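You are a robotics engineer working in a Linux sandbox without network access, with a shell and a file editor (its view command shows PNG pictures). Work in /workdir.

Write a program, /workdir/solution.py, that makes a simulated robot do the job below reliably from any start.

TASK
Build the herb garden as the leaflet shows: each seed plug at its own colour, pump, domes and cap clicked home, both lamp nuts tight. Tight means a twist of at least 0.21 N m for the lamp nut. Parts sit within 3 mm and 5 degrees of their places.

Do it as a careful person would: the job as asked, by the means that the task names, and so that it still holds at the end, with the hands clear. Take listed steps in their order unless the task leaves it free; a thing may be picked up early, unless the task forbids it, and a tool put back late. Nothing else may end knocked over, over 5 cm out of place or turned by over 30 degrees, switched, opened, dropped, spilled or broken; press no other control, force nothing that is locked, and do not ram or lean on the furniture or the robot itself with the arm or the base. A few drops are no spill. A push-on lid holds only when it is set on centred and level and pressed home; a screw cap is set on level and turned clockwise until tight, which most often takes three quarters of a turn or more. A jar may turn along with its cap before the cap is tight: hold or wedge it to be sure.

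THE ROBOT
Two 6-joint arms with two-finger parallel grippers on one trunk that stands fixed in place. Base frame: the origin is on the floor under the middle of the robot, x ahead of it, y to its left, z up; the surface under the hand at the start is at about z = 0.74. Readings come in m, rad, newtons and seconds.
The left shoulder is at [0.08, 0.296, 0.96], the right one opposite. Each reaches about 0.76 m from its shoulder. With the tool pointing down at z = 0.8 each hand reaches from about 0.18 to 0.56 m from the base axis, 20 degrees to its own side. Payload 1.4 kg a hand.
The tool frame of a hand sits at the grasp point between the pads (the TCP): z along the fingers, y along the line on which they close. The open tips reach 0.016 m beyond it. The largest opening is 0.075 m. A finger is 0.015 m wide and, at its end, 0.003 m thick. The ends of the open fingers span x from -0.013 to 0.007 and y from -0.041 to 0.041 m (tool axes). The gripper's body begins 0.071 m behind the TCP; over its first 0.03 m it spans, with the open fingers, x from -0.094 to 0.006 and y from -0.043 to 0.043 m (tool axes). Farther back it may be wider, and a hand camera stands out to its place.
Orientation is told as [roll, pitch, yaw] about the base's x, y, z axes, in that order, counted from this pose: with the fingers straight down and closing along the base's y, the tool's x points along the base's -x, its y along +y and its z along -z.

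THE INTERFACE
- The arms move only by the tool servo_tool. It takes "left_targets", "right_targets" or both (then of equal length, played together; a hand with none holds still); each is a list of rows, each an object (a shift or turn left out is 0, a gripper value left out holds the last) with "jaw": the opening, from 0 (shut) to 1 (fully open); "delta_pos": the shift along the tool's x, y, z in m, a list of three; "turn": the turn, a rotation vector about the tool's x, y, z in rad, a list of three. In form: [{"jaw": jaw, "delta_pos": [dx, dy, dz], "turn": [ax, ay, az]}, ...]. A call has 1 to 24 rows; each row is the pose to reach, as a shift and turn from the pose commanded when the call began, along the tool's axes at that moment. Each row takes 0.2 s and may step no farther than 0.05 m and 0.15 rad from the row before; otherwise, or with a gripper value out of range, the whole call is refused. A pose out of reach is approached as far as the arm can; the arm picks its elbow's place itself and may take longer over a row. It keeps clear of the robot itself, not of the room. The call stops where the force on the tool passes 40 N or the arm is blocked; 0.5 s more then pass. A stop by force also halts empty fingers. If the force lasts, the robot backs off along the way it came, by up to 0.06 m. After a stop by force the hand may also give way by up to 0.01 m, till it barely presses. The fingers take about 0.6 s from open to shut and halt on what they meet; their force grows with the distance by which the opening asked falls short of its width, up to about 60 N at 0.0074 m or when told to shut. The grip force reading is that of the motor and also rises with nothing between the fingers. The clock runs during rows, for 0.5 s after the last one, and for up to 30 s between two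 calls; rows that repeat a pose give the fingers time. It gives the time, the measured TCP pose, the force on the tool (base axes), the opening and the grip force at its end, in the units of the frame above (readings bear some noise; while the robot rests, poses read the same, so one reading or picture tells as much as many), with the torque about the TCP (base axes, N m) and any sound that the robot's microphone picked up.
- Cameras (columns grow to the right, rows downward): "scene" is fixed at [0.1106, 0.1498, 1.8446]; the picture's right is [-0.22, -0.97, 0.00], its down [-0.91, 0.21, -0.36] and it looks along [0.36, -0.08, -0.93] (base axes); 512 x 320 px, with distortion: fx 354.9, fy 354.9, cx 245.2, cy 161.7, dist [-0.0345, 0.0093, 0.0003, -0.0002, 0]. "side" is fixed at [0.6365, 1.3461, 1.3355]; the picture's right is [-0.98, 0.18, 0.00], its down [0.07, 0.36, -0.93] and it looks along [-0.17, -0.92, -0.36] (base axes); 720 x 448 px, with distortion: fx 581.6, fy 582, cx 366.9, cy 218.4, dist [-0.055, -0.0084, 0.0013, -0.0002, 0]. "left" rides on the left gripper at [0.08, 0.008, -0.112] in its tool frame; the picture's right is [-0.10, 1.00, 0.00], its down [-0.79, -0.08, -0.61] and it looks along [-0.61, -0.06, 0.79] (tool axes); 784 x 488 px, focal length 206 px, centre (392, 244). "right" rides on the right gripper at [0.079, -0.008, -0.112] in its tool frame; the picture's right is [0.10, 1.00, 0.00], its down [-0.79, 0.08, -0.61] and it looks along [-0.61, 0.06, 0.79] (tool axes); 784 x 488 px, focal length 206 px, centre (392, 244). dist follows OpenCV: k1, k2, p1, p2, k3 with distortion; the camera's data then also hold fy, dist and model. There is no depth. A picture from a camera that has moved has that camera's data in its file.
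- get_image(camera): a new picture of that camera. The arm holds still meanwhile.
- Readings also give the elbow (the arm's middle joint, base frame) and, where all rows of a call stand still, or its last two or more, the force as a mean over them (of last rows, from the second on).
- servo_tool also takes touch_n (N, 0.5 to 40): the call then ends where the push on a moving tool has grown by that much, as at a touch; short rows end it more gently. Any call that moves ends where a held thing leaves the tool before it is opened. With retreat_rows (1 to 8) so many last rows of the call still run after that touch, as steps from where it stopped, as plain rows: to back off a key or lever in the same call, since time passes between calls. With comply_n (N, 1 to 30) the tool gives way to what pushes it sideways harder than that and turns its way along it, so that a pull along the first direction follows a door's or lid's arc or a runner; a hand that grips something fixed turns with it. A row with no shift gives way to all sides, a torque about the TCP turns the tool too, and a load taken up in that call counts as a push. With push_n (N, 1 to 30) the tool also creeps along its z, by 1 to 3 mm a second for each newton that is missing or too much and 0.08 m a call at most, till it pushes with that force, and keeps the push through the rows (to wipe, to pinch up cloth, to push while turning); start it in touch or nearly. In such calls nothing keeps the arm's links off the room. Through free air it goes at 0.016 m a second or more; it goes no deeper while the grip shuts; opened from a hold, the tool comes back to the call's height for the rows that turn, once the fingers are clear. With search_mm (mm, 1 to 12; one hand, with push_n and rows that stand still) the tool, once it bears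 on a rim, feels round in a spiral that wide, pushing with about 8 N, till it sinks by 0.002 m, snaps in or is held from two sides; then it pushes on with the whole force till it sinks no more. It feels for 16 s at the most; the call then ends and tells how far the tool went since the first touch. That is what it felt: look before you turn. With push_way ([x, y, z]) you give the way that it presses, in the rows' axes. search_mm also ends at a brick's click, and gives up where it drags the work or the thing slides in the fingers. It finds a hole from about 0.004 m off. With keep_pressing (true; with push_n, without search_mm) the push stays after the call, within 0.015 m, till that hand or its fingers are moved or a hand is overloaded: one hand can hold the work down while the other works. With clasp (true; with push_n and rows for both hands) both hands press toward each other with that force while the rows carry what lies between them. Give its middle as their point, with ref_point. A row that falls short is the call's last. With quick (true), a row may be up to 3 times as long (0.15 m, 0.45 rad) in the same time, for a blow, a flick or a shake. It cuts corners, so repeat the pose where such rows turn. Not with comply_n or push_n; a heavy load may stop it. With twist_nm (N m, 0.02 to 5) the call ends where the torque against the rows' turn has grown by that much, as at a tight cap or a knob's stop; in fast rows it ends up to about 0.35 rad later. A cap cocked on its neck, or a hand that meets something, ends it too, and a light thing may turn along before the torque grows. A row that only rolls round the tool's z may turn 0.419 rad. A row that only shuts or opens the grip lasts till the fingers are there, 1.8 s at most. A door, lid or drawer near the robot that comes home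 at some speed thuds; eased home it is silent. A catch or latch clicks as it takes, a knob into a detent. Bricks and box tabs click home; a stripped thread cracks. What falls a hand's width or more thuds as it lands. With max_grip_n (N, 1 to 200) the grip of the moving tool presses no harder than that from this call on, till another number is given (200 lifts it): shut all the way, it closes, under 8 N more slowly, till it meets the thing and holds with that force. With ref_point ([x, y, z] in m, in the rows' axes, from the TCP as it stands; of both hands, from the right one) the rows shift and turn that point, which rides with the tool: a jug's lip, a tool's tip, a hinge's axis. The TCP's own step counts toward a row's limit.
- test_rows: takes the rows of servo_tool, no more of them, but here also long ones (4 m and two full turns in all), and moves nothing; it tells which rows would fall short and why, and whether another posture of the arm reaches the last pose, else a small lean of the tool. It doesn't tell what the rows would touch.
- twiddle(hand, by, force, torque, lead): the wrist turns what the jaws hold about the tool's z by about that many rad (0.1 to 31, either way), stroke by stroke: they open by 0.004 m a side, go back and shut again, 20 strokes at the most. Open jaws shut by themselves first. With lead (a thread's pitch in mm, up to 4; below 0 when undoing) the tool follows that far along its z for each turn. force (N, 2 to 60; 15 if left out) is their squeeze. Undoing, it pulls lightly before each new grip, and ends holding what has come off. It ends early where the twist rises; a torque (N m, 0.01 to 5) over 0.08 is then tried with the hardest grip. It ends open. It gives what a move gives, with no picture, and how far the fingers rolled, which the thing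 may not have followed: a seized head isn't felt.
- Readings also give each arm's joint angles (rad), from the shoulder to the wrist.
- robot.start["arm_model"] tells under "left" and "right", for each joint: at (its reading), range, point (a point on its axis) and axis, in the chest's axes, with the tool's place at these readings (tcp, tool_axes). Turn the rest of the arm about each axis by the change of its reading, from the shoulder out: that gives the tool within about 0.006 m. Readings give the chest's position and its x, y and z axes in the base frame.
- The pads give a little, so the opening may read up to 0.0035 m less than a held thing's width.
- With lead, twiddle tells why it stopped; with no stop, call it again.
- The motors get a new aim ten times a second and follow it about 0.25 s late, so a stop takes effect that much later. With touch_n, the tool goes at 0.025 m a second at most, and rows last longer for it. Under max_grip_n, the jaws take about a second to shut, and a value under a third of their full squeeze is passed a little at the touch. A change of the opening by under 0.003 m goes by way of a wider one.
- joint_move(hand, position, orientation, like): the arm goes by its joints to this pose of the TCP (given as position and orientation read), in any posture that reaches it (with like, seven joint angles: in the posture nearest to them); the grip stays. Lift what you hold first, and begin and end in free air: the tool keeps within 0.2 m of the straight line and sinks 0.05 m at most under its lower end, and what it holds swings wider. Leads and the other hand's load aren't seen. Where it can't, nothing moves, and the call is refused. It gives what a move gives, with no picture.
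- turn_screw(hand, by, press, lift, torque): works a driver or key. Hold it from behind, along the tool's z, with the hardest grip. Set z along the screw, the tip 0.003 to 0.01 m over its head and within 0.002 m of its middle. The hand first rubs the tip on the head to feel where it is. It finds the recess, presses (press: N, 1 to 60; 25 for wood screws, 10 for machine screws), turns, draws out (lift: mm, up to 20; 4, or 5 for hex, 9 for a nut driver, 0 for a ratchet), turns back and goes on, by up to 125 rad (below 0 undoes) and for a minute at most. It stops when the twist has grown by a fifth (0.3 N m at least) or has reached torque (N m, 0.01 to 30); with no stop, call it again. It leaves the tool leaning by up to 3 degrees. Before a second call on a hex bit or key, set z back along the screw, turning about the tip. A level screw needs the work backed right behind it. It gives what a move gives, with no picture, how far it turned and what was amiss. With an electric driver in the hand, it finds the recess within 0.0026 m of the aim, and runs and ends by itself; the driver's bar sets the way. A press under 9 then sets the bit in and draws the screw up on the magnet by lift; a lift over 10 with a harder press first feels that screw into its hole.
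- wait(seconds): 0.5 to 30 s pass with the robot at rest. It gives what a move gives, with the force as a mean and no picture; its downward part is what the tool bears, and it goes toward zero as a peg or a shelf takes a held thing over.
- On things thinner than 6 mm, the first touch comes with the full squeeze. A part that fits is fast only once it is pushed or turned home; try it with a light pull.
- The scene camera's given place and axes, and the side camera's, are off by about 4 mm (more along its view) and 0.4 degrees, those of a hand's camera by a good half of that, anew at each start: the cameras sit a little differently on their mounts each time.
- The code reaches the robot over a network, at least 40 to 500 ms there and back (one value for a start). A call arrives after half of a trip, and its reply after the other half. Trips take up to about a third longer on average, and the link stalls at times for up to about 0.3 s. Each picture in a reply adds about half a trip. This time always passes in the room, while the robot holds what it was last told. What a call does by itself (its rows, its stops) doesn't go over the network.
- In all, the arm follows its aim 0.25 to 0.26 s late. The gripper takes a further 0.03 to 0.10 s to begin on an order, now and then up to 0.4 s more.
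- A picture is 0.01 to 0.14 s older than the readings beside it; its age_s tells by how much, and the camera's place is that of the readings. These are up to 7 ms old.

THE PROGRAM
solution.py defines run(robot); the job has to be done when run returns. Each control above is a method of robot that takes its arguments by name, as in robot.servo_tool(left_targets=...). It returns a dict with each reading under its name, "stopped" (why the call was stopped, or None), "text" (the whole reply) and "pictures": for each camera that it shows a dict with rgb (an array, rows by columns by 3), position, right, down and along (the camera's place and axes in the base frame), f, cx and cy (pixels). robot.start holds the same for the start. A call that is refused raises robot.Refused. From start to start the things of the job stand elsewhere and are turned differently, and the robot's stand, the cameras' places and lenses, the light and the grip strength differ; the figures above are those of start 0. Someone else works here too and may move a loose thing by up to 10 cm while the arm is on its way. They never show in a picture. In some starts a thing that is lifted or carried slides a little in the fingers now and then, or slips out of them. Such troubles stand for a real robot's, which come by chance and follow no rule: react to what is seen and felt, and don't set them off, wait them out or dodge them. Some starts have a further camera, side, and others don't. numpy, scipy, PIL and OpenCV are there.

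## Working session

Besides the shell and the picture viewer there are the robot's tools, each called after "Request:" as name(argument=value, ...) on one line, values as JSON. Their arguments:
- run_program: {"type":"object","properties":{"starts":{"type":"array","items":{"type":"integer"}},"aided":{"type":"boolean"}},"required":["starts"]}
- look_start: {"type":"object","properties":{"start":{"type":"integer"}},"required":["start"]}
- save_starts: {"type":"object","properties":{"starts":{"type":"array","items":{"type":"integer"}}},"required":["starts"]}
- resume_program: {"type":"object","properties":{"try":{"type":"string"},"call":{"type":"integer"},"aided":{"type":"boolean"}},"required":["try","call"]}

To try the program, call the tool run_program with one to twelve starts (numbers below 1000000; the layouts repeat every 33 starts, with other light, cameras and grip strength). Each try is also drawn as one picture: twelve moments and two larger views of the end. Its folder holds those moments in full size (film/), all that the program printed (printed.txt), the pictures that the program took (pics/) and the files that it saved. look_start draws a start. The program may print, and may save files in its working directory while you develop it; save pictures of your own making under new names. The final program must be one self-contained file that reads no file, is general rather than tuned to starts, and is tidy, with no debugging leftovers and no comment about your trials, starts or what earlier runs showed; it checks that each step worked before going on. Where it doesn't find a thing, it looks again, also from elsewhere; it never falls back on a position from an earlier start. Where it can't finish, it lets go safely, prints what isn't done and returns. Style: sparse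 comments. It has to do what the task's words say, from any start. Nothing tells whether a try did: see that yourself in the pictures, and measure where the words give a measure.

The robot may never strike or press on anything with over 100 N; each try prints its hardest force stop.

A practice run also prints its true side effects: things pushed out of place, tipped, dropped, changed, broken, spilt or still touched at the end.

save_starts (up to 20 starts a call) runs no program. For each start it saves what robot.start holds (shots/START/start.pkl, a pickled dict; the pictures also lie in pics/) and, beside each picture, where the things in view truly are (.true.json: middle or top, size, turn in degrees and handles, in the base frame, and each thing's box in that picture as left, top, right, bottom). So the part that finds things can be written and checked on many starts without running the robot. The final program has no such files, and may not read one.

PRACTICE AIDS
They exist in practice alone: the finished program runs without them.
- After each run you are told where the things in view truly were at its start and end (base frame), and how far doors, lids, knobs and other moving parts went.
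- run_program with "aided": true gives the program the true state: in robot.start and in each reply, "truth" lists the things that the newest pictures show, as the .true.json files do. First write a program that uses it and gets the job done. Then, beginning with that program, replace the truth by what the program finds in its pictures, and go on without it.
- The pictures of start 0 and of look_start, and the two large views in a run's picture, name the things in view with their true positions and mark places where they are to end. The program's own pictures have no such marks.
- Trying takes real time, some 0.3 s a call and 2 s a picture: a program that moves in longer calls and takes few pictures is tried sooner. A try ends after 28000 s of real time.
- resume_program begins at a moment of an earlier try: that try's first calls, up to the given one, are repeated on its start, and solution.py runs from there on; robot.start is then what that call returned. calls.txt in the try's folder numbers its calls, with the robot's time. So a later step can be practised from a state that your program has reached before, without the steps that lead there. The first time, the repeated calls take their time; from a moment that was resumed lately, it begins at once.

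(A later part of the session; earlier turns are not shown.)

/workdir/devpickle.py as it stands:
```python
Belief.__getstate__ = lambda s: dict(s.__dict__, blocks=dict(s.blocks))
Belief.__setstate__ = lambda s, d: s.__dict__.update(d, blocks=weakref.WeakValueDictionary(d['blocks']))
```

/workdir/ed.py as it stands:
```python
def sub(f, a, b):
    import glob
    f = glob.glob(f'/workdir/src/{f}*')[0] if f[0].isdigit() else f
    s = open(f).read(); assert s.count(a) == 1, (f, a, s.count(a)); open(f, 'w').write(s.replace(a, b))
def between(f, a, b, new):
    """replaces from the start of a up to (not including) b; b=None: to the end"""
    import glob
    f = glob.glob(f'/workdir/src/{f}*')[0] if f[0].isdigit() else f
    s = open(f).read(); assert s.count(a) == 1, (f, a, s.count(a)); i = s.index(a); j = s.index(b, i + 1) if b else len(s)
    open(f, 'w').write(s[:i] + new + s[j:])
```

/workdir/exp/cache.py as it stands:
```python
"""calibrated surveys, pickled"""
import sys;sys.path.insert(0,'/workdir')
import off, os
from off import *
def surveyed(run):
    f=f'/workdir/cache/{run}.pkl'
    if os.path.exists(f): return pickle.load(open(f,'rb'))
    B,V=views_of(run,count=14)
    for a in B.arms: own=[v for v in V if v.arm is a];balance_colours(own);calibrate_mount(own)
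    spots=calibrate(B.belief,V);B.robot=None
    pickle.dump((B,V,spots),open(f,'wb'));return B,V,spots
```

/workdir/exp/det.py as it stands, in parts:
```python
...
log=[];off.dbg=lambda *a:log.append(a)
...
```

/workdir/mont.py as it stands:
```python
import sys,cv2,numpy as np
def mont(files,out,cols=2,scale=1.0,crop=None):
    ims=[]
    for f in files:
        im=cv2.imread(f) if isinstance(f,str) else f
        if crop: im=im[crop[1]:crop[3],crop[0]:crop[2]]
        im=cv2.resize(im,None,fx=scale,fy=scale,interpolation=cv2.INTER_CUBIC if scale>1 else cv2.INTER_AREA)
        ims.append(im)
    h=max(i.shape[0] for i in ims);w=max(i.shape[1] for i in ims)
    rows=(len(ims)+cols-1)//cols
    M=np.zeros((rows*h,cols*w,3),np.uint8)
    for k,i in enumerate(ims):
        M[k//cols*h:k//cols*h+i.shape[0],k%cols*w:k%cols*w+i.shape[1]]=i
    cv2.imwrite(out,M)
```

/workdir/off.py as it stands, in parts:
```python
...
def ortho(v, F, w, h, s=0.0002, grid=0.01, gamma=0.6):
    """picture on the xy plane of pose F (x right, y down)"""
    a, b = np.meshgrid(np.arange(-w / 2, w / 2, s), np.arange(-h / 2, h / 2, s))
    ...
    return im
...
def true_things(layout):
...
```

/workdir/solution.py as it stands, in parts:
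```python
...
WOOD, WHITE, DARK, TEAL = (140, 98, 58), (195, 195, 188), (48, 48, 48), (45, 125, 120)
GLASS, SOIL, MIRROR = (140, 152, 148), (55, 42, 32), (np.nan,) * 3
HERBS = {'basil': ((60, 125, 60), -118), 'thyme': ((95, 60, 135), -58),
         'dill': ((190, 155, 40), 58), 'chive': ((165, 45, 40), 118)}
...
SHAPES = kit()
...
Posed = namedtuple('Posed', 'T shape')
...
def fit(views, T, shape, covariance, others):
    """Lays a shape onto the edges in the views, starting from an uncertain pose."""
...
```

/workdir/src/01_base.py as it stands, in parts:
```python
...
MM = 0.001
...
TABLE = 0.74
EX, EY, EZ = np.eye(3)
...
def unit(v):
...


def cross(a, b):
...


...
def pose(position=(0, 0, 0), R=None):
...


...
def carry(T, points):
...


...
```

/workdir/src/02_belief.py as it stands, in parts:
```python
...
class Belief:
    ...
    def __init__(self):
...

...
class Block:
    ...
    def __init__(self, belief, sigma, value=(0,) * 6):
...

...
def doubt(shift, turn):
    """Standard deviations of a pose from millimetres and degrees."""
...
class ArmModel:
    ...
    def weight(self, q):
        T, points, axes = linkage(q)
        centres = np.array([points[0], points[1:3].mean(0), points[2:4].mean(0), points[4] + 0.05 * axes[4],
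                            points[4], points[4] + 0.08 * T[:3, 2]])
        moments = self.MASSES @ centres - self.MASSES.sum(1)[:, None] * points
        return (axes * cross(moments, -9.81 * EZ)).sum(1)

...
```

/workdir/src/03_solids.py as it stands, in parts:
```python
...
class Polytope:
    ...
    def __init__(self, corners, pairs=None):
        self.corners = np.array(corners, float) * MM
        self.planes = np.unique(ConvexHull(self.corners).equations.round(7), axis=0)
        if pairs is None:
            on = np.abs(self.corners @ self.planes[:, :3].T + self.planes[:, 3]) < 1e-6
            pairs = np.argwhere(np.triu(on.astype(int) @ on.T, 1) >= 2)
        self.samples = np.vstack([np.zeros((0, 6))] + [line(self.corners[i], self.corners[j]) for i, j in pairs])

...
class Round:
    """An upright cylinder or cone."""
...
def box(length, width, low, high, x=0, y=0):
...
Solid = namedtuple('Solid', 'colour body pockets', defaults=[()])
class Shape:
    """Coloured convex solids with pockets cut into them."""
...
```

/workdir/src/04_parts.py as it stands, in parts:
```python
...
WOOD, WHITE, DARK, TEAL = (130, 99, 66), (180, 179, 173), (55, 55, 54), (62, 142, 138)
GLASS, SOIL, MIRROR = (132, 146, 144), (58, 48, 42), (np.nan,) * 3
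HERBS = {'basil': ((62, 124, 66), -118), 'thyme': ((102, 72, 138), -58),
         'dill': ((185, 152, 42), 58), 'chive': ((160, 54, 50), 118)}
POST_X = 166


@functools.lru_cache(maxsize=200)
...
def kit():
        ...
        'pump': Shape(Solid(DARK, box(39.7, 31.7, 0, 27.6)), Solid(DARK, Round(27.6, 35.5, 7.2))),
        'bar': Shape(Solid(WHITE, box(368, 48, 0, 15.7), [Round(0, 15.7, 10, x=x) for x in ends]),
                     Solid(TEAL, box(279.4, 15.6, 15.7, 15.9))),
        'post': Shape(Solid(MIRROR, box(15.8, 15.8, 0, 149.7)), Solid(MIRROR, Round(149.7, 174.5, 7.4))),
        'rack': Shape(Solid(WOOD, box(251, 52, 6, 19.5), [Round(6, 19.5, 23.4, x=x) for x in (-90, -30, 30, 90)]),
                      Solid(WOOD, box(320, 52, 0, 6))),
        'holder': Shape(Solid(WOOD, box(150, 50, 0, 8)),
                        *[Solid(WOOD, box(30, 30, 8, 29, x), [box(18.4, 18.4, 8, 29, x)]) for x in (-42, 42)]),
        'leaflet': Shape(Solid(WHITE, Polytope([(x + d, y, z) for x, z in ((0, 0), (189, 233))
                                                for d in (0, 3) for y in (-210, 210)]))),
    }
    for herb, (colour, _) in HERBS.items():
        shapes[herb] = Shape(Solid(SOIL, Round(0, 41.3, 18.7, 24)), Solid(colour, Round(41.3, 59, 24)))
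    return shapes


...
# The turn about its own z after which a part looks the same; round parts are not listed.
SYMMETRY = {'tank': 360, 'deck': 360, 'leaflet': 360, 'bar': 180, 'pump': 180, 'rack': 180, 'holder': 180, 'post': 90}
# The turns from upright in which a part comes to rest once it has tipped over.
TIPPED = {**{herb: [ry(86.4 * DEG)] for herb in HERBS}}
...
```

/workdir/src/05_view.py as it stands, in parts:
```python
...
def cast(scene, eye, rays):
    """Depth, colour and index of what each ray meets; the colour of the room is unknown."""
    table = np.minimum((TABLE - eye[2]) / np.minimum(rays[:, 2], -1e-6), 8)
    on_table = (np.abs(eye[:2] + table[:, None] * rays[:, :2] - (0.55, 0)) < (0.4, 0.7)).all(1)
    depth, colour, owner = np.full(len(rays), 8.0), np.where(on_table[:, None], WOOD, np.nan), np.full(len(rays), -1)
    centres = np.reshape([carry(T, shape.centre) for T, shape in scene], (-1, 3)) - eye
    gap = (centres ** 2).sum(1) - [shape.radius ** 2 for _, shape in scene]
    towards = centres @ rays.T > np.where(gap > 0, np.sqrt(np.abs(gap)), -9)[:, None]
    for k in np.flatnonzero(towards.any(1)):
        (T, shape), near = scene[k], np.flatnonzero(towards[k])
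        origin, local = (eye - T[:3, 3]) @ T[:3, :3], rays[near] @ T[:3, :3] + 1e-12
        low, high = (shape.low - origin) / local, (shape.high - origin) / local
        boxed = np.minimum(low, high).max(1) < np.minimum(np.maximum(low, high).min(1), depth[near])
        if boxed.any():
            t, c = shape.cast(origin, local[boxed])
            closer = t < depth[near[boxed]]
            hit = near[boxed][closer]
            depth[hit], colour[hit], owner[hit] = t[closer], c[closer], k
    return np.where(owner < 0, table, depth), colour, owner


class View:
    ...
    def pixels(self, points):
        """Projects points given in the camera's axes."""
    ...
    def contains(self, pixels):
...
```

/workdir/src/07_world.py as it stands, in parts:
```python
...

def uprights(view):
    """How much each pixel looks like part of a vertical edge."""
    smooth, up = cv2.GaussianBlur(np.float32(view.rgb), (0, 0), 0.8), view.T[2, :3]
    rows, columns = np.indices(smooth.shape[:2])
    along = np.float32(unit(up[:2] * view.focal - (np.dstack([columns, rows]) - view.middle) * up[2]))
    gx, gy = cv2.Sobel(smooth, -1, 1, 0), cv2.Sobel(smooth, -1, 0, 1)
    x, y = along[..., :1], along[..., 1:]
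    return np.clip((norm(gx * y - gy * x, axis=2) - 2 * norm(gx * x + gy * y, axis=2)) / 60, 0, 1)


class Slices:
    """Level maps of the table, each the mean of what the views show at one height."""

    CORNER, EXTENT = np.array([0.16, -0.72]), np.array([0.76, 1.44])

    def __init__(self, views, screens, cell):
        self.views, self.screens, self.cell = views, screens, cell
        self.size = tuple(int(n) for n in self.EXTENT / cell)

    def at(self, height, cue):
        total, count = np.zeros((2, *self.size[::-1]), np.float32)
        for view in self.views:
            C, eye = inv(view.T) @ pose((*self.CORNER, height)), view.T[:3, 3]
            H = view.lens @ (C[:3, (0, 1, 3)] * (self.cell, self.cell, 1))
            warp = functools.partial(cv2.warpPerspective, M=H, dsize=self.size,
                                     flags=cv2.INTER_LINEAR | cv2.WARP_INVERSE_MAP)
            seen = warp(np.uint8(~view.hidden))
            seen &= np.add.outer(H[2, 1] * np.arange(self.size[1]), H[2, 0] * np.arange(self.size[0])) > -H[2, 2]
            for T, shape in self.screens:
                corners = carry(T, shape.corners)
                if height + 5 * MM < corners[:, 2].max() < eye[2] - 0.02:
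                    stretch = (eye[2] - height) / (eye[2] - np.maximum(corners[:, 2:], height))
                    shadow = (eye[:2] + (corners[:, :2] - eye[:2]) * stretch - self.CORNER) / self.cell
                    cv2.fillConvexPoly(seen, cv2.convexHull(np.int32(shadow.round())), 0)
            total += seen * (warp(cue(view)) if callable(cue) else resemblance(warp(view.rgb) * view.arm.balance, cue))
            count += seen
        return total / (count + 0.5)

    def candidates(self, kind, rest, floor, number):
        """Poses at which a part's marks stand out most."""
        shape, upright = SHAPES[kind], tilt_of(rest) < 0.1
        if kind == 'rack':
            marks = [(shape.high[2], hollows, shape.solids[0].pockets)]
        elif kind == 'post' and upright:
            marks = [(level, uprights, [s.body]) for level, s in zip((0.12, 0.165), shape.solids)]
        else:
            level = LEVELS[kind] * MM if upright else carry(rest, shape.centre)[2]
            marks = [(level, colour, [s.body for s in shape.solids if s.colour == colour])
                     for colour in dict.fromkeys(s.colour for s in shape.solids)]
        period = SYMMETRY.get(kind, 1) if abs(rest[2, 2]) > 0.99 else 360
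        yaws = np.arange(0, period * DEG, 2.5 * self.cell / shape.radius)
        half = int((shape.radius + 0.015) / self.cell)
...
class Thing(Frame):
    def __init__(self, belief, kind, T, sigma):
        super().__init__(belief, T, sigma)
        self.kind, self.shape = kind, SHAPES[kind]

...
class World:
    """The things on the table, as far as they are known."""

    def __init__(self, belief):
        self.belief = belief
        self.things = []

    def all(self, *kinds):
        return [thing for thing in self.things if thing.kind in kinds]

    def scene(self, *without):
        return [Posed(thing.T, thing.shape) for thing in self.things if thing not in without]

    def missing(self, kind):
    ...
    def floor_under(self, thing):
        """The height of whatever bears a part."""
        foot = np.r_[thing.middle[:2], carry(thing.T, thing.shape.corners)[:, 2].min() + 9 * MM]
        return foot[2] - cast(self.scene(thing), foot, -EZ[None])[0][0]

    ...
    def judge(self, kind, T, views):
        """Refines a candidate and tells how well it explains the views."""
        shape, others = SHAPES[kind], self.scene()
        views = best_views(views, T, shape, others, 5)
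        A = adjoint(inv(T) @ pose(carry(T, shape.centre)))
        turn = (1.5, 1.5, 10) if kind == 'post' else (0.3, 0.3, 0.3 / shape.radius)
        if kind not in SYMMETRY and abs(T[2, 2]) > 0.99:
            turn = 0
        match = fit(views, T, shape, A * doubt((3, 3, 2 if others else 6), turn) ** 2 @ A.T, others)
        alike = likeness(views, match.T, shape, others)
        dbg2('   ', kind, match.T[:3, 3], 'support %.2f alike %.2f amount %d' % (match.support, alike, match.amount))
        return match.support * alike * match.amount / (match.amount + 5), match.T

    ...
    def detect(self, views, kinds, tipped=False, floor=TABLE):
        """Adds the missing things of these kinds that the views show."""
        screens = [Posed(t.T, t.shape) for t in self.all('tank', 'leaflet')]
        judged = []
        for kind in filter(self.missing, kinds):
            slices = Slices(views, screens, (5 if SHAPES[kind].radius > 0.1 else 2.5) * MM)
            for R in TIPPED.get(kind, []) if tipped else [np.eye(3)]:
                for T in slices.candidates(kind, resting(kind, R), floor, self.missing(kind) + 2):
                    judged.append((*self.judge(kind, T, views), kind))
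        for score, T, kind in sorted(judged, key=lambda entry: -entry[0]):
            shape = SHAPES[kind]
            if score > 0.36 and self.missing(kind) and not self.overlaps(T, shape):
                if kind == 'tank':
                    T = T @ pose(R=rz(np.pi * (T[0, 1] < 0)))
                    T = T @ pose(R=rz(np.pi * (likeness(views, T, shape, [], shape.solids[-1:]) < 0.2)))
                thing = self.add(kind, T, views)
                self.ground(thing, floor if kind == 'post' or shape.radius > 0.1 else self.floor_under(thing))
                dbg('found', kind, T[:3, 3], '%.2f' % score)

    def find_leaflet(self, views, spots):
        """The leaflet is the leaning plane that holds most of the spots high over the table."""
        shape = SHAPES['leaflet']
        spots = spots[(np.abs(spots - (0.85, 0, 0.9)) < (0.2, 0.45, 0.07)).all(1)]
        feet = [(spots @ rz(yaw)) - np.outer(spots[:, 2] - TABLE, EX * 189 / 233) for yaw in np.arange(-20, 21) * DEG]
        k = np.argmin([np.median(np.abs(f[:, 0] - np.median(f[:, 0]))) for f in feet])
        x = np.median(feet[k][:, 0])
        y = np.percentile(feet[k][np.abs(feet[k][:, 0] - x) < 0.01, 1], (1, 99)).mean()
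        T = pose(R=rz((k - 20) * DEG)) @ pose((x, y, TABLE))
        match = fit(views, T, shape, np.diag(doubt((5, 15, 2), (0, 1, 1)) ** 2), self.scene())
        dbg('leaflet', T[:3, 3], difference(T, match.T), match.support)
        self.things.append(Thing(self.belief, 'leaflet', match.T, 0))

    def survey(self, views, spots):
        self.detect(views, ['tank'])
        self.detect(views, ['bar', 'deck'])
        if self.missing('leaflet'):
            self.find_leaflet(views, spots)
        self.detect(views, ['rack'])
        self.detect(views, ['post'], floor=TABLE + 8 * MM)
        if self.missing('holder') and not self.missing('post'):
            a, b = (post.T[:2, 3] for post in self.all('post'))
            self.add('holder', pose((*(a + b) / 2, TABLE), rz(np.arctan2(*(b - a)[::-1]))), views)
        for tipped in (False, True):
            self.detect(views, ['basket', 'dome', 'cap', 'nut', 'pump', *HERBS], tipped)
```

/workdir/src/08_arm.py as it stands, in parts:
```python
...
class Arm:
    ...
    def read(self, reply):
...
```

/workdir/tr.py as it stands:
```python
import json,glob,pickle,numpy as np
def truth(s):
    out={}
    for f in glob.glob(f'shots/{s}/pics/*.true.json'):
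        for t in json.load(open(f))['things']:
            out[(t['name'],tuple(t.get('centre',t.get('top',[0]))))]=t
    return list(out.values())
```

View /workdir/v/a.png

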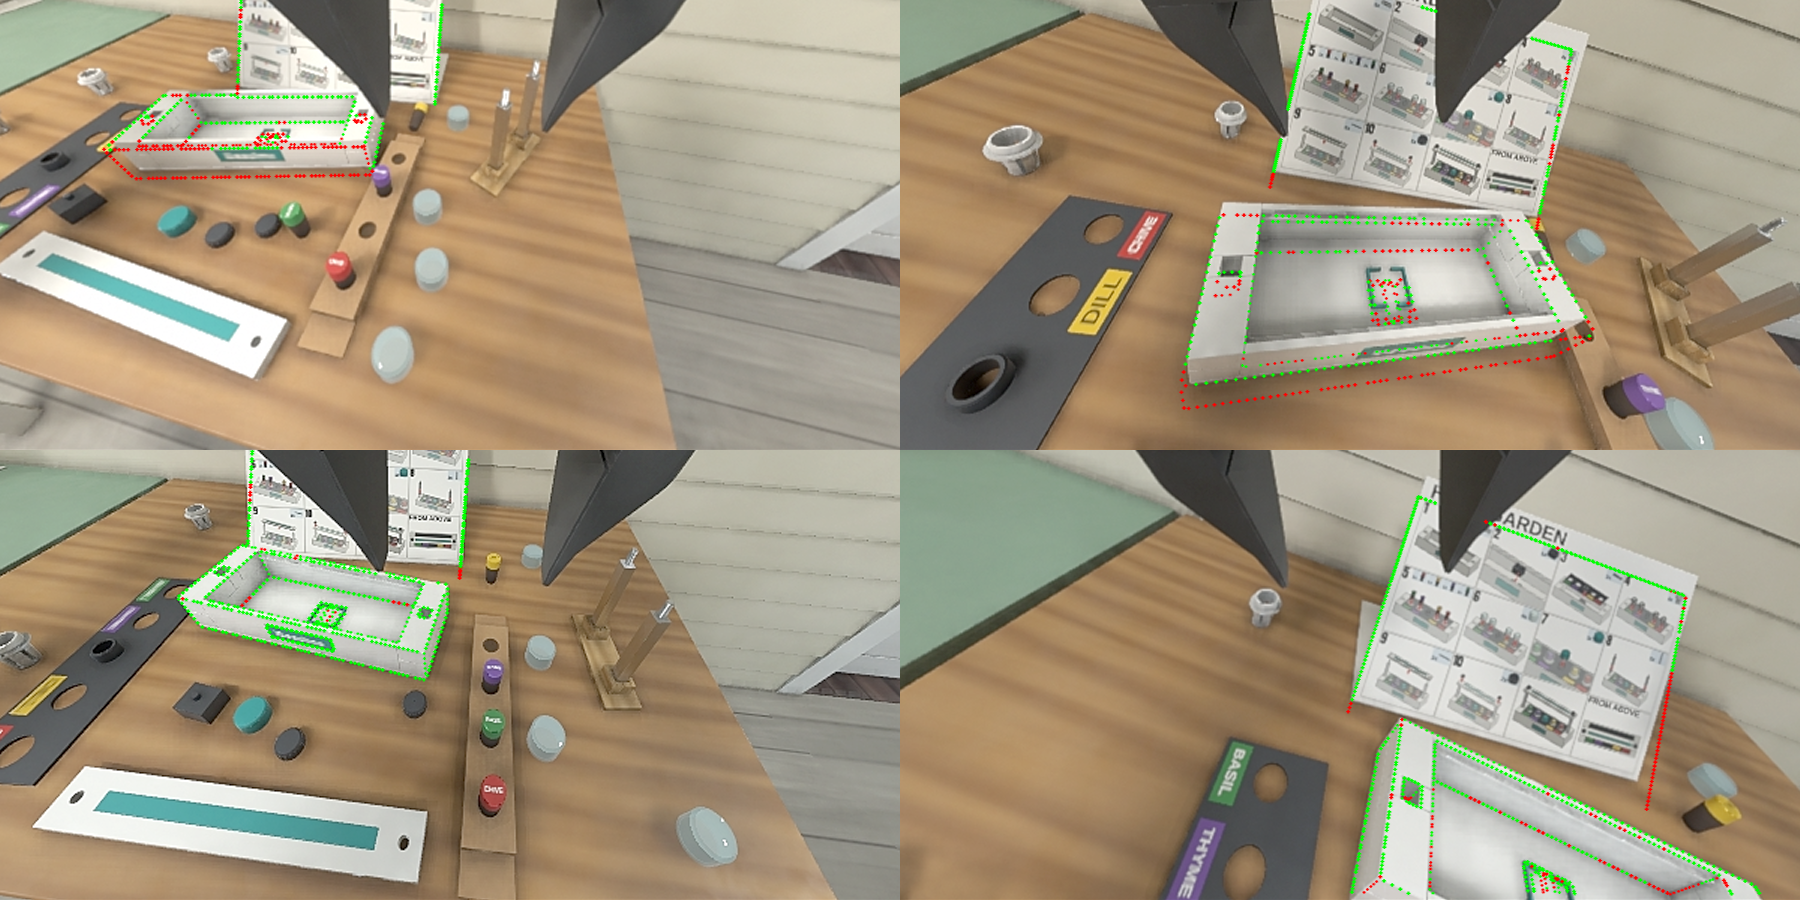

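```bash
cd /workdir && python - <<'EOF'
from ed import *
sub('07',"""        self.detect(views, ['tank'])
        self.detect(views, ['bar', 'deck'])
""","""        for kind in ('bar', 'deck', 'tank'):
            self.detect(views, [kind])
""")
sub('07',"""        match = fit(views, T, shape, A * doubt((3, 3, 2 if others else 6), turn) ** 2 @ A.T, others)
""","""        for shift in (9, 3) if shape.radius > 0.1 else (3,):
            match = fit(views, T, shape, A * doubt((shift, shift, 2 if others else 6), turn) ** 2 @ A.T, others)
            T = match.T
""")
EOF
python exp/det.py 012_start4 012_start10 013_start{0,1,3,8,21} 2>&1 | cut -c1-130 | grep -v leaflet
cat > /tmp/a.py <<'EOF'
import sys;sys.path[:0]=['/workdir','/workdir/exp']
from off import *
from cache import surveyed
import off
off.dbg=lambda *a:0
ims=[]
for run in ['013_start0','012_start4','013_start8','012_start10']:
    B,V,spots=surveyed(run);W=World(B.belief)
    s=spots[(np.abs(spots - (0.85, 0, 0.9)) < (0.2, 0.45, 0.07)).all(1)]
    for it in range(6):
        c=s.mean(0);n=np.linalg.svd(s-c,full_matrices=False)[2][2];d=abs((s-c)@n);s=s[d<np.percentile(d,85)]
    n*=np.sign(n[2]);x=unit(cross(EZ,n));y=cross(n,x);o=c-y*(c[2]-0.733)/y[2]
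    print(run,len(s),np.degrees(np.arcsin(n[2])),o,np.degrees(np.arctan2(-n[1],-n[0])))
    F=pose(o+y*0.17,np.c_[x,-y,-n])
    ims.append(np.median([ortho(v,F,0.6,0.42,s=0.001,grid=0.05,gamma=1) for v in V if v.contains(v.pixels(carry(inv(v.T),o+y*0.33)))],axis=0).astype(np.uint8))
mont(ims,'v/a.png',2)
EOF
python /tmp/a.py
```

```text
012_start4 3661 t 0.0 9.2 missing ['post', 'holder'] bar.80 deck.71 tank.74 rack.49 post.43 dome.87 dome.83 dome.76 dome.74 nut.66
  scale 0.9964 rms [0.3 0.3 0.6] [('post', [295.9, 246.2, 0.5], -6), ('post', [211.9, 236.2, 0.5], -6)]
012_start10 3363 t 0.0 9.1 missing [] bar.70 deck.67 tank.77 rack.49 post.48 post.47 dome.85 dome.85 dome.80 dome.77 pump.66 nut.6
  scale 0.9968 rms [0.6 0.4 0.5] [('post', [-234.7, -170.6, 0.5], -9), ('post', [-317.7, -159.6, 0.5], -9)]
013_start0 2032 t 0.0 10.3 missing ['post', 'holder'] bar.80 deck.71 tank.78 rack.57 post.38 dome.87 dome.87 dome.85 dome.84 cap.7
  scale 0.9975 rms [0.4 0.4 0.5] [('post', [209.5, 150.6, 0.4], 31), ('post', [134.5, 188.6, 0.4], 31)]
013_start1 2176 t 0.0 9.6 missing ['post', 'holder'] bar.88 deck.67 tank.64 rack.57 post.48 dome.83 dome.80 dome.79 cap.69 nut.65 
  scale 0.9980 rms [0.3 0.4 0.5] [('post', [315.7, 316.6, 0.0], 1), ('post', [232.7, 304.6, 0.0], 1)]
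013_start3 2145 t 0.0 9.7 missing ['post', 'holder'] bar.77 deck.68 tank.68 rack.61 post.47 dome.85 dome.84 dome.80 dome.76 pump.6
  scale 1.0012 rms [0.3 0.3 0.5] [('post', [-287.8, -142.3, 0.5], 21), ('post', [-367.8, -117.3, 0.5], 21)]
013_start8 3151 t 0.0 10.1 missing ['post', 'holder'] bar.75 deck.68 tank.72 rack.56 post.38 dome.86 dome.82 dome.67 dill.64 pump.
  scale 0.9999 rms [0.2 0.3 0.6] [('post', [384.6, 220.0, 0.3], 0), ('post', [306.6, 187.0, 0.3], 0)]
013_start21 3341 t 0.0 10.3 missing ['post', 'holder', 'basil'] bar.83 deck.67 tank.75 rack.56 post.37 dome.90 dome.89 dome.87 dom
  scale 0.9977 rms [0.4 0.3 0.6] [('post', [340.1, 254.3, 0.1], -14), ('post', [257.1, 242.3, 0.1], -14)]
013_start0 176 30.604637879767584 [0.693  0.0367 0.733 ] 4.787024396908689
012_start4 353 30.34297032102674 [ 0.6714 -0.0205  0.733 ] 3.5847863313272463
013_start8 268 30.564206864977674 [0.6458 0.0009 0.733 ] -0.792693238748882
012_start10 380 30.333085958020536 [0.7331 0.0645 0.733 ] -5.767794346402787
```

View /workdir/v/a.png

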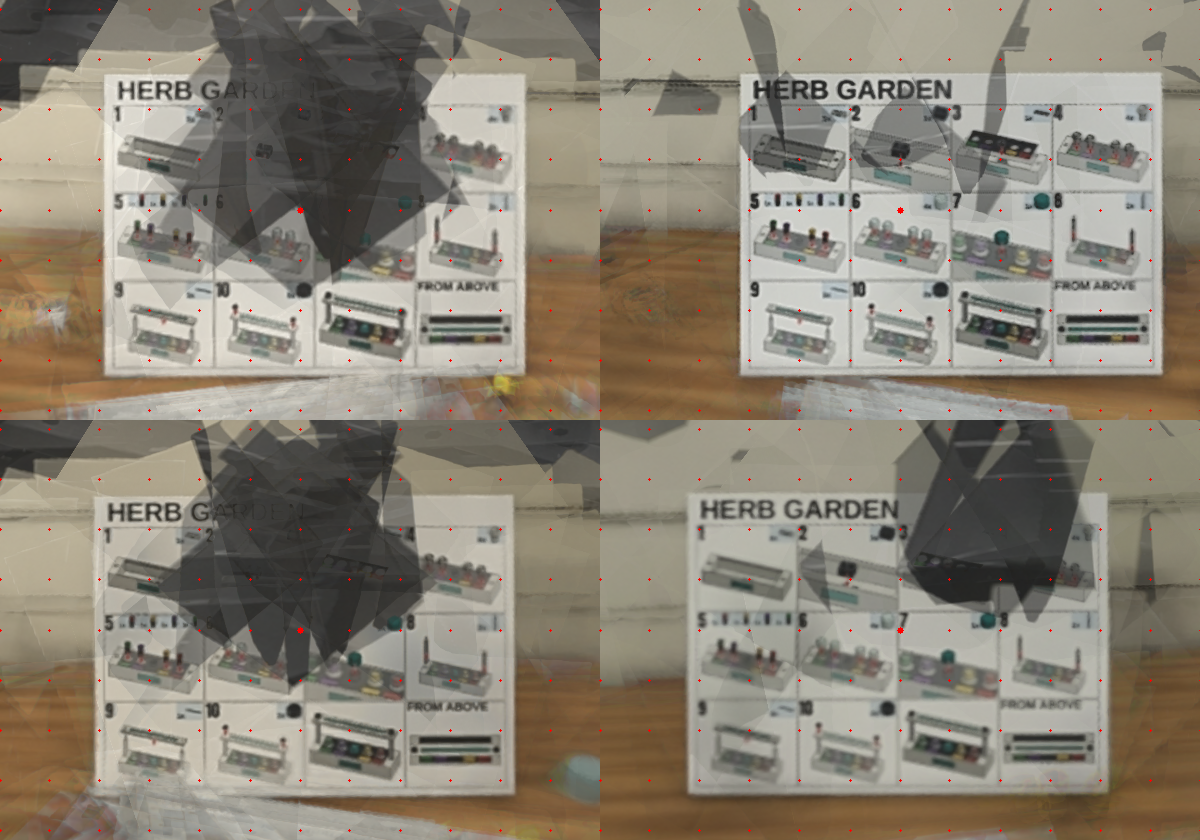

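```bash
cd /workdir && python - <<'EOF'
from ed import *
sub('04','((0, 0), (189, 233))','((0, 0), (150, 260))')
sub('07','EX * 189 / 233','EX * 150 / 260')
sub('07',"""        match = fit(views, T, shape, np.diag(doubt((5, 15, 2), (0, 1, 1)) ** 2), self.scene())
""","""        match = max((fit(views, T @ pose(EY * y), shape, np.diag(doubt((4, 10, 0), (0, 0, 1)) ** 2), self.scene())
                     for y in (-0.04, -0.02, 0, 0.02, 0.04)), key=lambda match: match.support)
""")
EOF
cat > /tmp/a.py <<'EOF'
import sys;sys.path[:0]=['/workdir','/workdir/exp']
from off import *
from cache import surveyed
import off
ims=[]
def up2(view):
    smooth, up = cv2.GaussianBlur(np.float32(view.rgb), (0, 0), 0.8), view.T[2, :3]
    rows, columns = np.indices(smooth.shape[:2])
    grid=np.float32(np.dstack([columns, rows]))
    along = np.float32(unit(up[:2] * view.focal - (grid - view.middle) * up[2]))
    gx, gy = cv2.Sobel(smooth, -1, 1, 0), cv2.Sobel(smooth, -1, 0, 1)
    x, y = along[..., :1], along[..., 1:]
    a,b=norm(gx * y - gy * x, axis=2),norm(gx * x + gy * y, axis=2)
    return np.clip((a - 3 * b) / (a+15), 0, 1)*1.6
for run in ['013_start0','012_start4','013_start8','012_start10']:
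    B,V,spots=surveyed(run);W=World(B.belief)
    for k in ('bar','deck','tank'): W.detect(V,[k])
    W.find_leaflet(V,spots)
    S=Slices(V,[],0.0025);f=functools.cache(up2)
    im=np.mean([S.at(TABLE+h,f) for h in (0.06,0.09,0.12,0.15)],axis=0)
    im=cv2.cvtColor(np.uint8(np.clip(im*600,0,255)),cv2.COLOR_GRAY2BGR)
    for k,T,t in true_things(int(run.split('start')[1])):
        if k=='post': cv2.circle(im,tuple(((T[:2,3]-S.CORNER)/0.0025).astype(int).tolist()),13,(0,0,255))
    ims.append(im)
mont(ims,'v/a.png',4)
EOF
python /tmp/a.py | grep leaflet
```

```text
leaflet [0.7    0.0287 0.74  ] [-0.0025 -0.0075  0.      0.      0.      0.0003] 0.7393993363419027
leaflet [ 0.6795 -0.0617  0.74  ] [-0.0013 -0.0092  0.      0.      0.      0.0017] 0.695436192322252
leaflet [0.6517 0.0004 0.74  ] [-0.0031 -0.0055  0.      0.      0.      0.0081] 0.756367240682433
leaflet [0.7387 0.0671 0.74  ] [ 0.0004 -0.0007  0.      0.      0.      0.0094] 0.759292704194786
```

View /workdir/v/a.png

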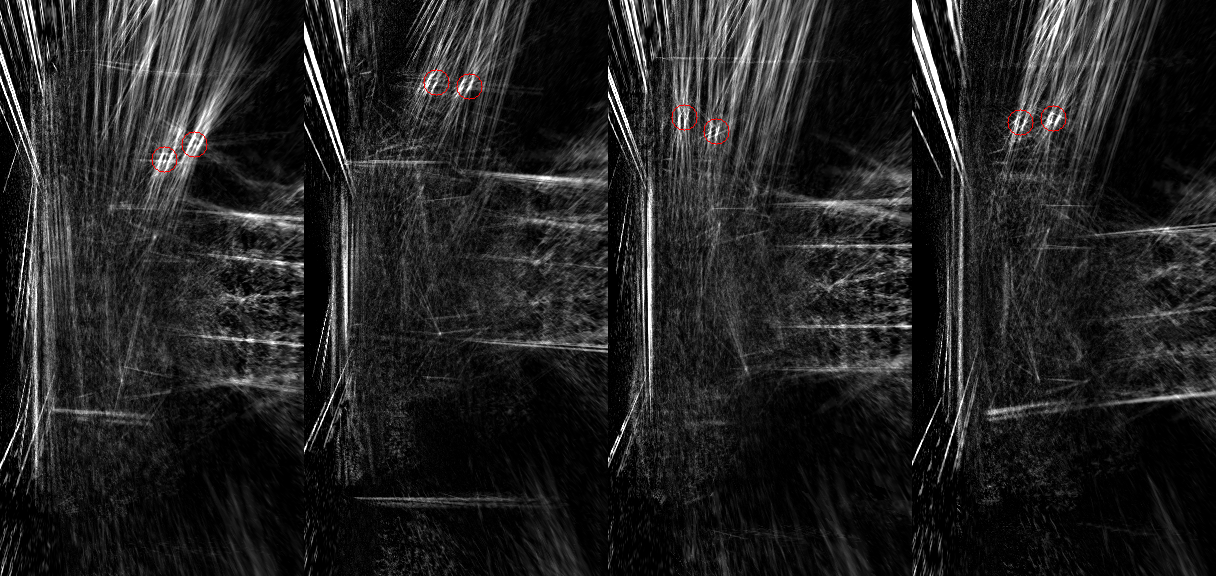

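```bash
cd /workdir && python - <<'EOF'
from ed import *
between('07','def uprights','class Slices','')
between('07',"        elif kind == 'post' and upright:","        else:\n            level","""        elif kind == 'stand':
            marks = [(level, STEEL, [s.body for s in shape.solids]) for level in (0.157, 0.172)]
""")
between('07',"        self.detect(views, ['post'], floor","        for tipped in","""        if self.missing('holder'):
            self.detect(views, ['stand'])
        for stand in self.all('stand'):
            self.things.remove(stand)
            self.things.append(Thing(self.belief, 'holder', np.eye(4), 0, stand))
            self.things.extend(Thing(self.belief, 'post', pose(at), doubt(0.4, (0.5, 0.5, 2)), stand) for at in STORED)
""")
sub('07',"""    def __init__(self, belief, kind, T, sigma):
        super().__init__(belief, T, sigma)""","""    def __init__(self, belief, kind, T, sigma, parent=None):
        super().__init__(belief, T, sigma, parent)""")
sub('07',"(5 if SHAPES[kind].radius > 0.1 else 2.5)","(5 if SHAPES[kind].radius > 0.14 else 2.5)")
sub('07',"floor if kind == 'post' or shape.radius","floor if shape.radius")
sub('07',"turn = (1.5, 1.5, 10) if kind == 'post' else (0.3, 0.3, 0.3 / shape.radius)","turn = (0.3, 0.3, 0.3 / shape.radius)")
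sub('04',"GLASS, SOIL, MIRROR = (132, 146, 144), (58, 48, 42), (np.nan,) * 3","GLASS, SOIL, STEEL, MIRROR = (132, 146, 144), (58, 48, 42), (140, 138, 140), (np.nan,) * 3")
sub('04',"POST_X = 166\n","POST_X = 166\nSTORED = np.array([(-42, 0, 8), (42, 0, 8)]) * MM\n")
sub('04',"    for herb, (colour, _) in HERBS.items():\n        shapes","""    shapes['stand'] = Shape(*shapes['holder'].solids, *[Solid(MIRROR, body) for x in (-42, 42) for body in (
        box(15.8, 15.8, 8, 157.7, x), Round(157.7, 182.5, 7.4, x=x))])
    for herb, (colour, _) in HERBS.items():
        shapes""")
sub('04',"'holder': 180, 'post': 90}","'holder': 180,\n            'stand': 180, 'post': 90}")
EOF
python exp/det.py -v 012_start4 012_start10 013_start{0,1,3,8,21} 2>&1 | cut -c1-150 | grep -E '^ *stand|scale|missing'
```

```text
stand [ 0.255  -0.3225] 0.6443949
stand [ 0.2375 -0.3775] 0.6149166
stand [ 0.23 -0.4 ] 0.60386276
    stand [ 0.2569 -0.3168  0.7395] support 0.36 alike 0.64 amount 453
    stand [ 0.24   -0.3764  0.7441] support 0.42 alike 0.63 amount 267
    stand [ 0.2318 -0.3943  0.7375] support 0.44 alike 0.59 amount 211
012_start4 3661 t 0.0 9.0 missing ['post', 'holder', 'stand'] bar.80 deck.71 tank.74 rack.49 dome.83 dome.83 dome.76 dome.69 nut.66 cap.65 dill.64 pum
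  scale 0.9964 rms [0.3 0.3 0.7] []
stand [ 0.255 -0.38 ] 0.6137312
stand [ 0.26 -0.36] 0.5832441
stand [ 0.2375 -0.435 ] 0.5786851
    stand [ 0.2539 -0.3835  0.7404] support 0.32 alike 0.50 amount 382
    stand [ 0.2576 -0.3698  0.7438] support 0.27 alike 0.50 amount 413
    stand [ 0.2327 -0.444   0.741 ] support 0.45 alike 0.53 amount 275
012_start10 3363 t 0.0 8.3 missing ['post', 'holder', 'stand'] bar.70 deck.67 tank.77 rack.49 dome.85 dome.85 dome.84 dome.80 pump.66 nut.64 nut.63 ba
  scale 0.9970 rms [0.4 0.4 0.6] []
stand [ 0.1725 -0.525 ] 0.5595274
stand [ 0.205  -0.4225] 0.5039741
stand [ 0.2225 -0.505 ] 0.5005344
    stand [ 0.1698 -0.529   0.7419] support 0.49 alike 0.58 amount 268
    stand [ 0.2056 -0.4253  0.7398] support 0.33 alike 0.55 amount 493
    stand [ 0.2173 -0.5097  0.7397] support 0.34 alike 0.45 amount 415
013_start0 2032 t 0.0 9.6 missing ['post', 'holder', 'stand'] bar.80 deck.71 tank.78 rack.57 dome.87 dome.86 dome.84 dome.84 cap.71 pump.71 thym.69 nu
  scale 0.9975 rms [0.3 0.2 0.5] []
stand [ 0.16   -0.5025] 0.52952576
stand [ 0.23 -0.42] 0.5139071
stand [ 0.215 -0.465] 0.508922
    stand [ 0.1584 -0.5103  0.7393] support 0.25 alike 0.48 amount 354
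    stand [ 0.229  -0.4197  0.7418] support 0.38 alike 0.58 amount 494
    stand [ 0.2297 -0.4768  0.7364] support 0.41 alike 0.54 amount 365
013_start1 2176 t 0.0 9.6 missing ['post', 'holder', 'stand'] bar.88 deck.67 tank.64 rack.57 dome.83 dome.80 dome.79 cap.69 nut.65 nut.65 pump.64 basi
  scale 0.9980 rms [0.3 0.4 0.6] []
stand [ 0.1725 -0.545 ] 0.57784843
stand [ 0.1975 -0.4625] 0.54888594
stand [ 0.165  -0.4575] 0.5268963
    stand [ 0.1744 -0.5345  0.7417] support 0.50 alike 0.57 amount 256
    stand [ 0.2035 -0.4503  0.7434] support 0.39 alike 0.50 amount 347
    stand [ 0.1706 -0.4533  0.7426] support 0.21 alike 0.50 amount 392
013_start3 2145 t 0.0 10.2 missing ['post', 'holder', 'stand'] bar.77 deck.68 tank.68 rack.61 dome.85 dome.84 dome.80 dome.76 pump.66 cap.65 bask.62 b
  scale 1.0013 rms [0.3 0.3 0.5] []
stand [ 0.195 -0.42 ] 0.5644097
stand [ 0.1725 -0.485 ] 0.4989162
stand [ 0.2025 -0.4   ] 0.497539
    stand [ 0.1921 -0.4241  0.7397] support 0.35 alike 0.61 amount 480
    stand [ 0.166  -0.4886  0.7389] support 0.39 alike 0.57 amount 235
    stand [ 0.2042 -0.3925  0.7388] support 0.31 alike 0.63 amount 617
013_start8 3151 t 0.0 9.7 missing ['post', 'holder', 'stand'] bar.75 deck.68 tank.72 rack.56 dome.86 dome.82 dome.67 pump.63 dill.63 cap.63 dome.62 nu
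  scale 0.9998 rms [0.2 0.3 0.6] []
stand [0.6525 0.0425] 0.5191572
stand [ 0.7975 -0.2425] 0.49915504
stand [ 0.1725 -0.54  ] 0.49757427
    stand [0.6511 0.0357 0.7418] support 0.47 alike 0.64 amount 877
    stand [ 0.8209 -0.2188  0.7344] support 0.31 alike 0.56 amount 64
    stand [ 0.1717 -0.539   0.7417] support 0.40 alike 0.56 amount 336
013_start21 3341 t 0.0 10.4 missing ['post', 'holder', 'stand'] bar.83 deck.67 tank.75 rack.56 dome.90 dome.89 dome.87 dome.72 pump.70 thym.67 nut.66 
  scale 0.9977 rms [0.3 0.3 0.6] []
```

```bash
cd /workdir && cat > /tmp/a.py <<'EOF'
import sys;sys.path[:0]=['/workdir','/workdir/exp']
from off import *
from cache import surveyed
import off
off.dbg=lambda *a:0
ims=[];im2=[]
def glints(view):
    blue = np.log(np.float32(view.rgb[..., 2]) + 20)
    return np.clip(2 * cv2.morphologyEx(cv2.GaussianBlur(blue,(0,0),1), cv2.MORPH_TOPHAT, np.ones((13, 13), np.uint8)), 0, 1)
for run in ['013_start0','012_start4','013_start8','012_start10']:
    B,V,spots=surveyed(run);W=World(B.belief)
    for k in ('bar','deck','tank'): W.detect(V,[k])
    W.find_leaflet(V,spots)
    S=Slices(V,W.scene()[2:],0.0025)
    im=np.mean([S.at(TABLE+h,STEEL) for h in (0.16,0.175)],axis=0)
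    im=cv2.cvtColor(np.uint8(np.clip(im*300,0,255)),cv2.COLOR_GRAY2BGR)
    for k,T,t in true_things(int(run.split('start')[1])):
        if k=='post': cv2.circle(im,tuple(((T[:2,3]-S.CORNER)/0.0025).astype(int).tolist()),13,(0,0,255))
    ims.append(im[:250]);im2.append(cv2.cvtColor(np.uint8(255*S.at(TABLE,WOOD)),cv2.COLOR_GRAY2BGR))
cv2.imwrite('v/a.png',np.vstack([np.hstack(ims),np.hstack(im2)]))
EOF
python /tmp/a.py
```

```text
(no output)
```

View /workdir/v/a.png

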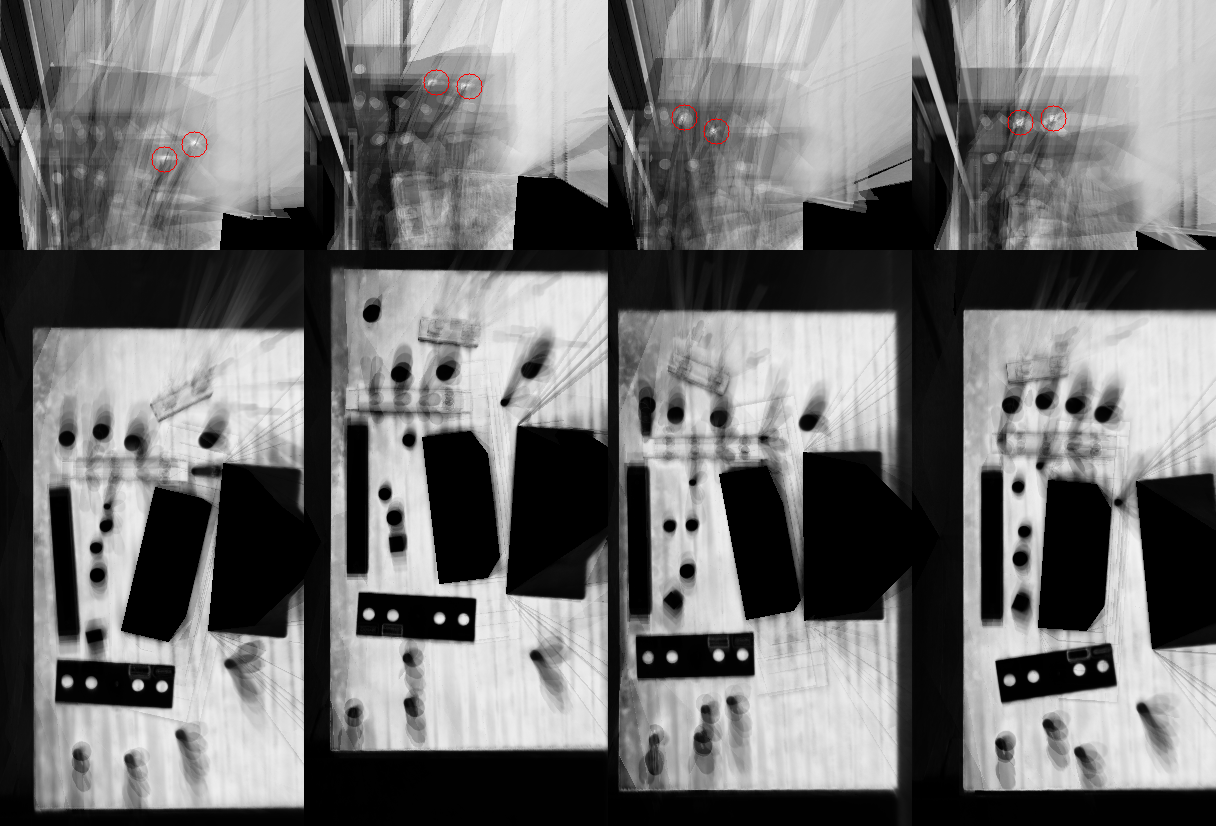

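```bash
cd /workdir && python - <<'EOF'
from ed import *
between('05','    table = np.minimum((TABLE','    centres = np','''    depth, colour, owner = np.full(len(rays), 8.0), np.full((len(rays), 3), np.nan), np.full(len(rays), -1)
''')
sub('05','np.where(owner < 0, table, depth), colour','depth, colour')
between('07',"    CORNER, EXTENT =","    def at(","""    def __init__(self, views, bounds, cell, screens=()):
        self.views, self.corner, self.cell, self.screens = views, bounds[0], cell, screens
        self.size = tuple(int(n) for n in (bounds[1] - bounds[0]) / cell)

""")
s=open('src/07_world.py').read().replace('self.CORNER','self.corner');open('src/07_world.py','w').write(s)
sub('07',"Slices(views, screens, (5 if SHAPES[kind].radius > 0.14 else 2.5) * MM)","Slices(views, self.bounds, (5 if SHAPES[kind].radius > 0.14 else 2.5) * MM, screens)")
between('07',"    def __init__(self, belief):\n        self.belief = belief\n        self.things","    def all(","""    def __init__(self, belief, views):
        self.belief = belief
        self.things = []
        slices = Slices(views, np.array([(0.1, -0.9), (1.1, 0.9)]), 5 * MM)
        wood = np.argwhere(cv2.medianBlur(slices.at(TABLE, WOOD), 5) > 0.6)[:, ::-1]
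        self.bounds = slices.corner + slices.cell * np.percentile(wood, (0.3, 99.7), axis=0)
        slab = box(*(self.bounds[1] - self.bounds[0]) / MM, -30, -15)
        self.backdrop = Posed(pose((*self.bounds.mean(0), TABLE)), Shape(Solid(WOOD, slab)))

""")
sub('07',"if thing not in without]","if thing not in without] + [self.backdrop]")
sub('07',"return foot[2] - cast(self.scene(thing), foot, -EZ[None])[0][0]","return max(TABLE, foot[2] - cast(self.scene(thing), foot, -EZ[None])[0][0])")
sub('07',"2 if others else 6","2 if self.things else 6")
sub('07',"class Slices:",'''def glints(view):
    blue = cv2.GaussianBlur(np.log(np.float32(view.rgb[..., 2]) + 20), (0, 0), 1)
    return np.clip(2 * cv2.morphologyEx(blue, cv2.MORPH_TOPHAT, np.ones((13, 13), np.uint8)), 0, 1)


class Slices:''')
sub('07',"(level, STEEL,","(level, glints,")
sub('04',"GLASS, SOIL, STEEL, MIRROR = (132, 146, 144), (58, 48, 42), (140, 138, 140), (np.nan,) * 3","GLASS, SOIL, MIRROR = (132, 146, 144), (58, 48, 42), (np.nan,) * 3")
sub('exp/det.py','World(B.belief)','World(B.belief,V)')
EOF
python exp/det.py -v 012_start4 012_start10 013_start{0,1,3,8,21} 2>&1 | cut -c1-90 | grep -E '^ *stand|scale|missing'
```

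```text
stand [ 0.24   -0.3154] 0.6436345
stand [ 0.2425 -0.3579] 0.6138685
stand [ 0.26   -0.3079] 0.5953891
    stand [ 0.2456 -0.3217  0.7389] support 0.26 alike 0.65 amount 597
    stand [ 0.2411 -0.3692  0.7409] support 0.38 alike 0.64 amount 319
    stand [ 0.2607 -0.3136  0.7413] support 0.33 alike 0.65 amount 574
012_start4 3661 t 0.0 8.4 missing ['post', 'holder', 'stand'] bar.80 deck.70 tank.74 rack.
  scale 0.9957 rms [0.2 0.2 0.6] []
stand [ 0.9575 -0.0725] 0.631917
stand [ 0.475  -0.4225] 0.5621555
stand [ 0.8925 -0.105 ] 0.5495621
    stand [ 0.9426 -0.0545  0.7403] support 0.38 alike 0.49 amount 81
    stand [ 0.471  -0.4206  0.7406] support 0.81 alike 0.78 amount 1163
    stand [ 0.8877 -0.0834  0.7359] support 0.38 alike 0.35 amount 112
012_start10 3363 t 0.0 8.8 missing ['stand'] bar.70 deck.66 tank.77 rack.49 stan.63 dome.8
  scale 0.9949 rms [0.5 0.5 0.5] []
stand [0.7425 0.2325] 0.557251
stand [ 0.61  -0.345] 0.49052545
stand [0.69  0.195] 0.47729892
    stand [0.7402 0.2261 0.7371] support 0.43 alike 0.73 amount 444
    stand [ 0.6112 -0.3446  0.739 ] support 0.86 alike 0.81 amount 1121
    stand [0.6985 0.2002 0.7408] support 0.44 alike 0.64 amount 786
013_start0 2032 t 0.0 10.0 missing ['stand'] bar.79 deck.72 tank.78 rack.58 stan.69 dome.8
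  scale 0.9971 rms [0.3 0.3 0.3] []
stand [ 0.9025 -0.1725] 0.4392746
stand [ 0.5775 -0.4725] 0.39344472
stand [0.75 0.2 ] 0.37552884
    stand [ 0.9034 -0.1508  0.7343] support 0.34 alike 0.44 amount 102
    stand [ 0.5766 -0.4733  0.7379] support 0.82 alike 0.81 amount 1113
    stand [0.7589 0.1933 0.7429] support 0.39 alike 0.63 amount 806
013_start1 2176 t 0.0 9.1 missing ['tank', 'stand'] bar.88 deck.67 rack.62 stan.66 dome.84
  scale 0.9986 rms [0.1 0.4 0.5] []
stand [0.9175 0.235 ] 0.5297712
stand [ 0.8875 -0.1275] 0.48735395
stand [ 0.7825 -0.1375] 0.46942353
    stand [0.9155 0.2472 0.7339] support 0.35 alike 0.53 amount 217
    stand [ 0.8625 -0.1031  0.7391] support 0.41 alike 0.58 amount 68
    stand [ 0.7991 -0.1207  0.734 ] support 0.51 alike 0.55 amount 208
013_start3 2145 t 0.0 10.3 missing ['post', 'holder', 'stand'] bar.77 deck.68 tank.69 rack
  scale 1.0002 rms [0.4 0.3 0.6] []
stand [0.205 0.01 ] 0.56917644
stand [ 0.385 -0.41 ] 0.5431272
stand [0.715  0.2025] 0.445462
    stand [0.2105 0.0102 0.7391] support 0.31 alike 0.50 amount 861
    stand [ 0.3853 -0.4107  0.7391] support 0.77 alike 0.78 amount 1085
    stand [0.7231 0.1851 0.7394] support 0.47 alike 0.71 amount 297
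013_start8 3151 t 0.0 9.7 missing ['stand'] bar.75 deck.68 tank.73 rack.56 stan.61 dome.88
  scale 0.9994 rms [0.2 0.4 0.5] []
stand [0.7425 0.1725] 0.63901925
stand [ 0.7575 -0.2425] 0.6065977
stand [0.7625 0.17  ] 0.57091755
    stand [0.7453 0.16   0.7385] support 0.44 alike 0.74 amount 337
    stand [ 0.7591 -0.2196  0.735 ] support 0.53 alike 0.58 amount 204
    stand [0.7791 0.1414 0.74  ] support 0.55 alike 0.73 amount 184
013_start21 3341 t 0.0 9.7 missing ['stand'] bar.83 deck.70 tank.75 rack.57 stan.39 dome.9
  scale 0.9968 rms [0.4 0.4 0.5] [('post', [322.3, 649.2, 0.4], -26), ('post', [239.3, 637
```

```bash
cd /workdir && python exp/det.py -v 013_start1 2>&1 | cut -c1-90 | grep -E '^ *tank'; python -c "
from tr import truth
print([ (t['centre'],t['yaw']) for t in truth(1) if 'tank' in t['name']])"
cat > /tmp/a.py <<'EOF'
import sys;sys.path[:0]=['/workdir','/workdir/exp']
from off import *
from cache import surveyed
import off
off.dbg=lambda *a:0
ims=[]
for run in ['013_start0','013_start1']:
    B,V,spots=surveyed(run);W=World(B.belief,V)
    for k in ('bar','deck'): W.detect(V,[k])
    S=Slices(V,W.bounds,0.0025)
    for h in (0.0,0.03,0.069): ims.append(cv2.cvtColor(np.uint8(255*S.at(TABLE+h,WHITE)[100:400]),cv2.COLOR_GRAY2BGR))
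mont(ims,'v/a.png',3)
EOF
python /tmp/a.py
```

```text
tank [0.55 0.  ] 0.3033014
tank [0.545 0.025] 0.27475736
tank [0.575 0.005] 0.2721943
    tank [ 0.5618 -0.0012  0.7393] support 0.24 alike 0.76 amount 1710
    tank [0.5559 0.0252 0.7389] support 0.15 alike 0.75 amount 1693
    tank [0.5851 0.002  0.7388] support 0.34 alike 0.87 amount 1696
[([0.589, -0.003, 0.775], 98.0)]
```

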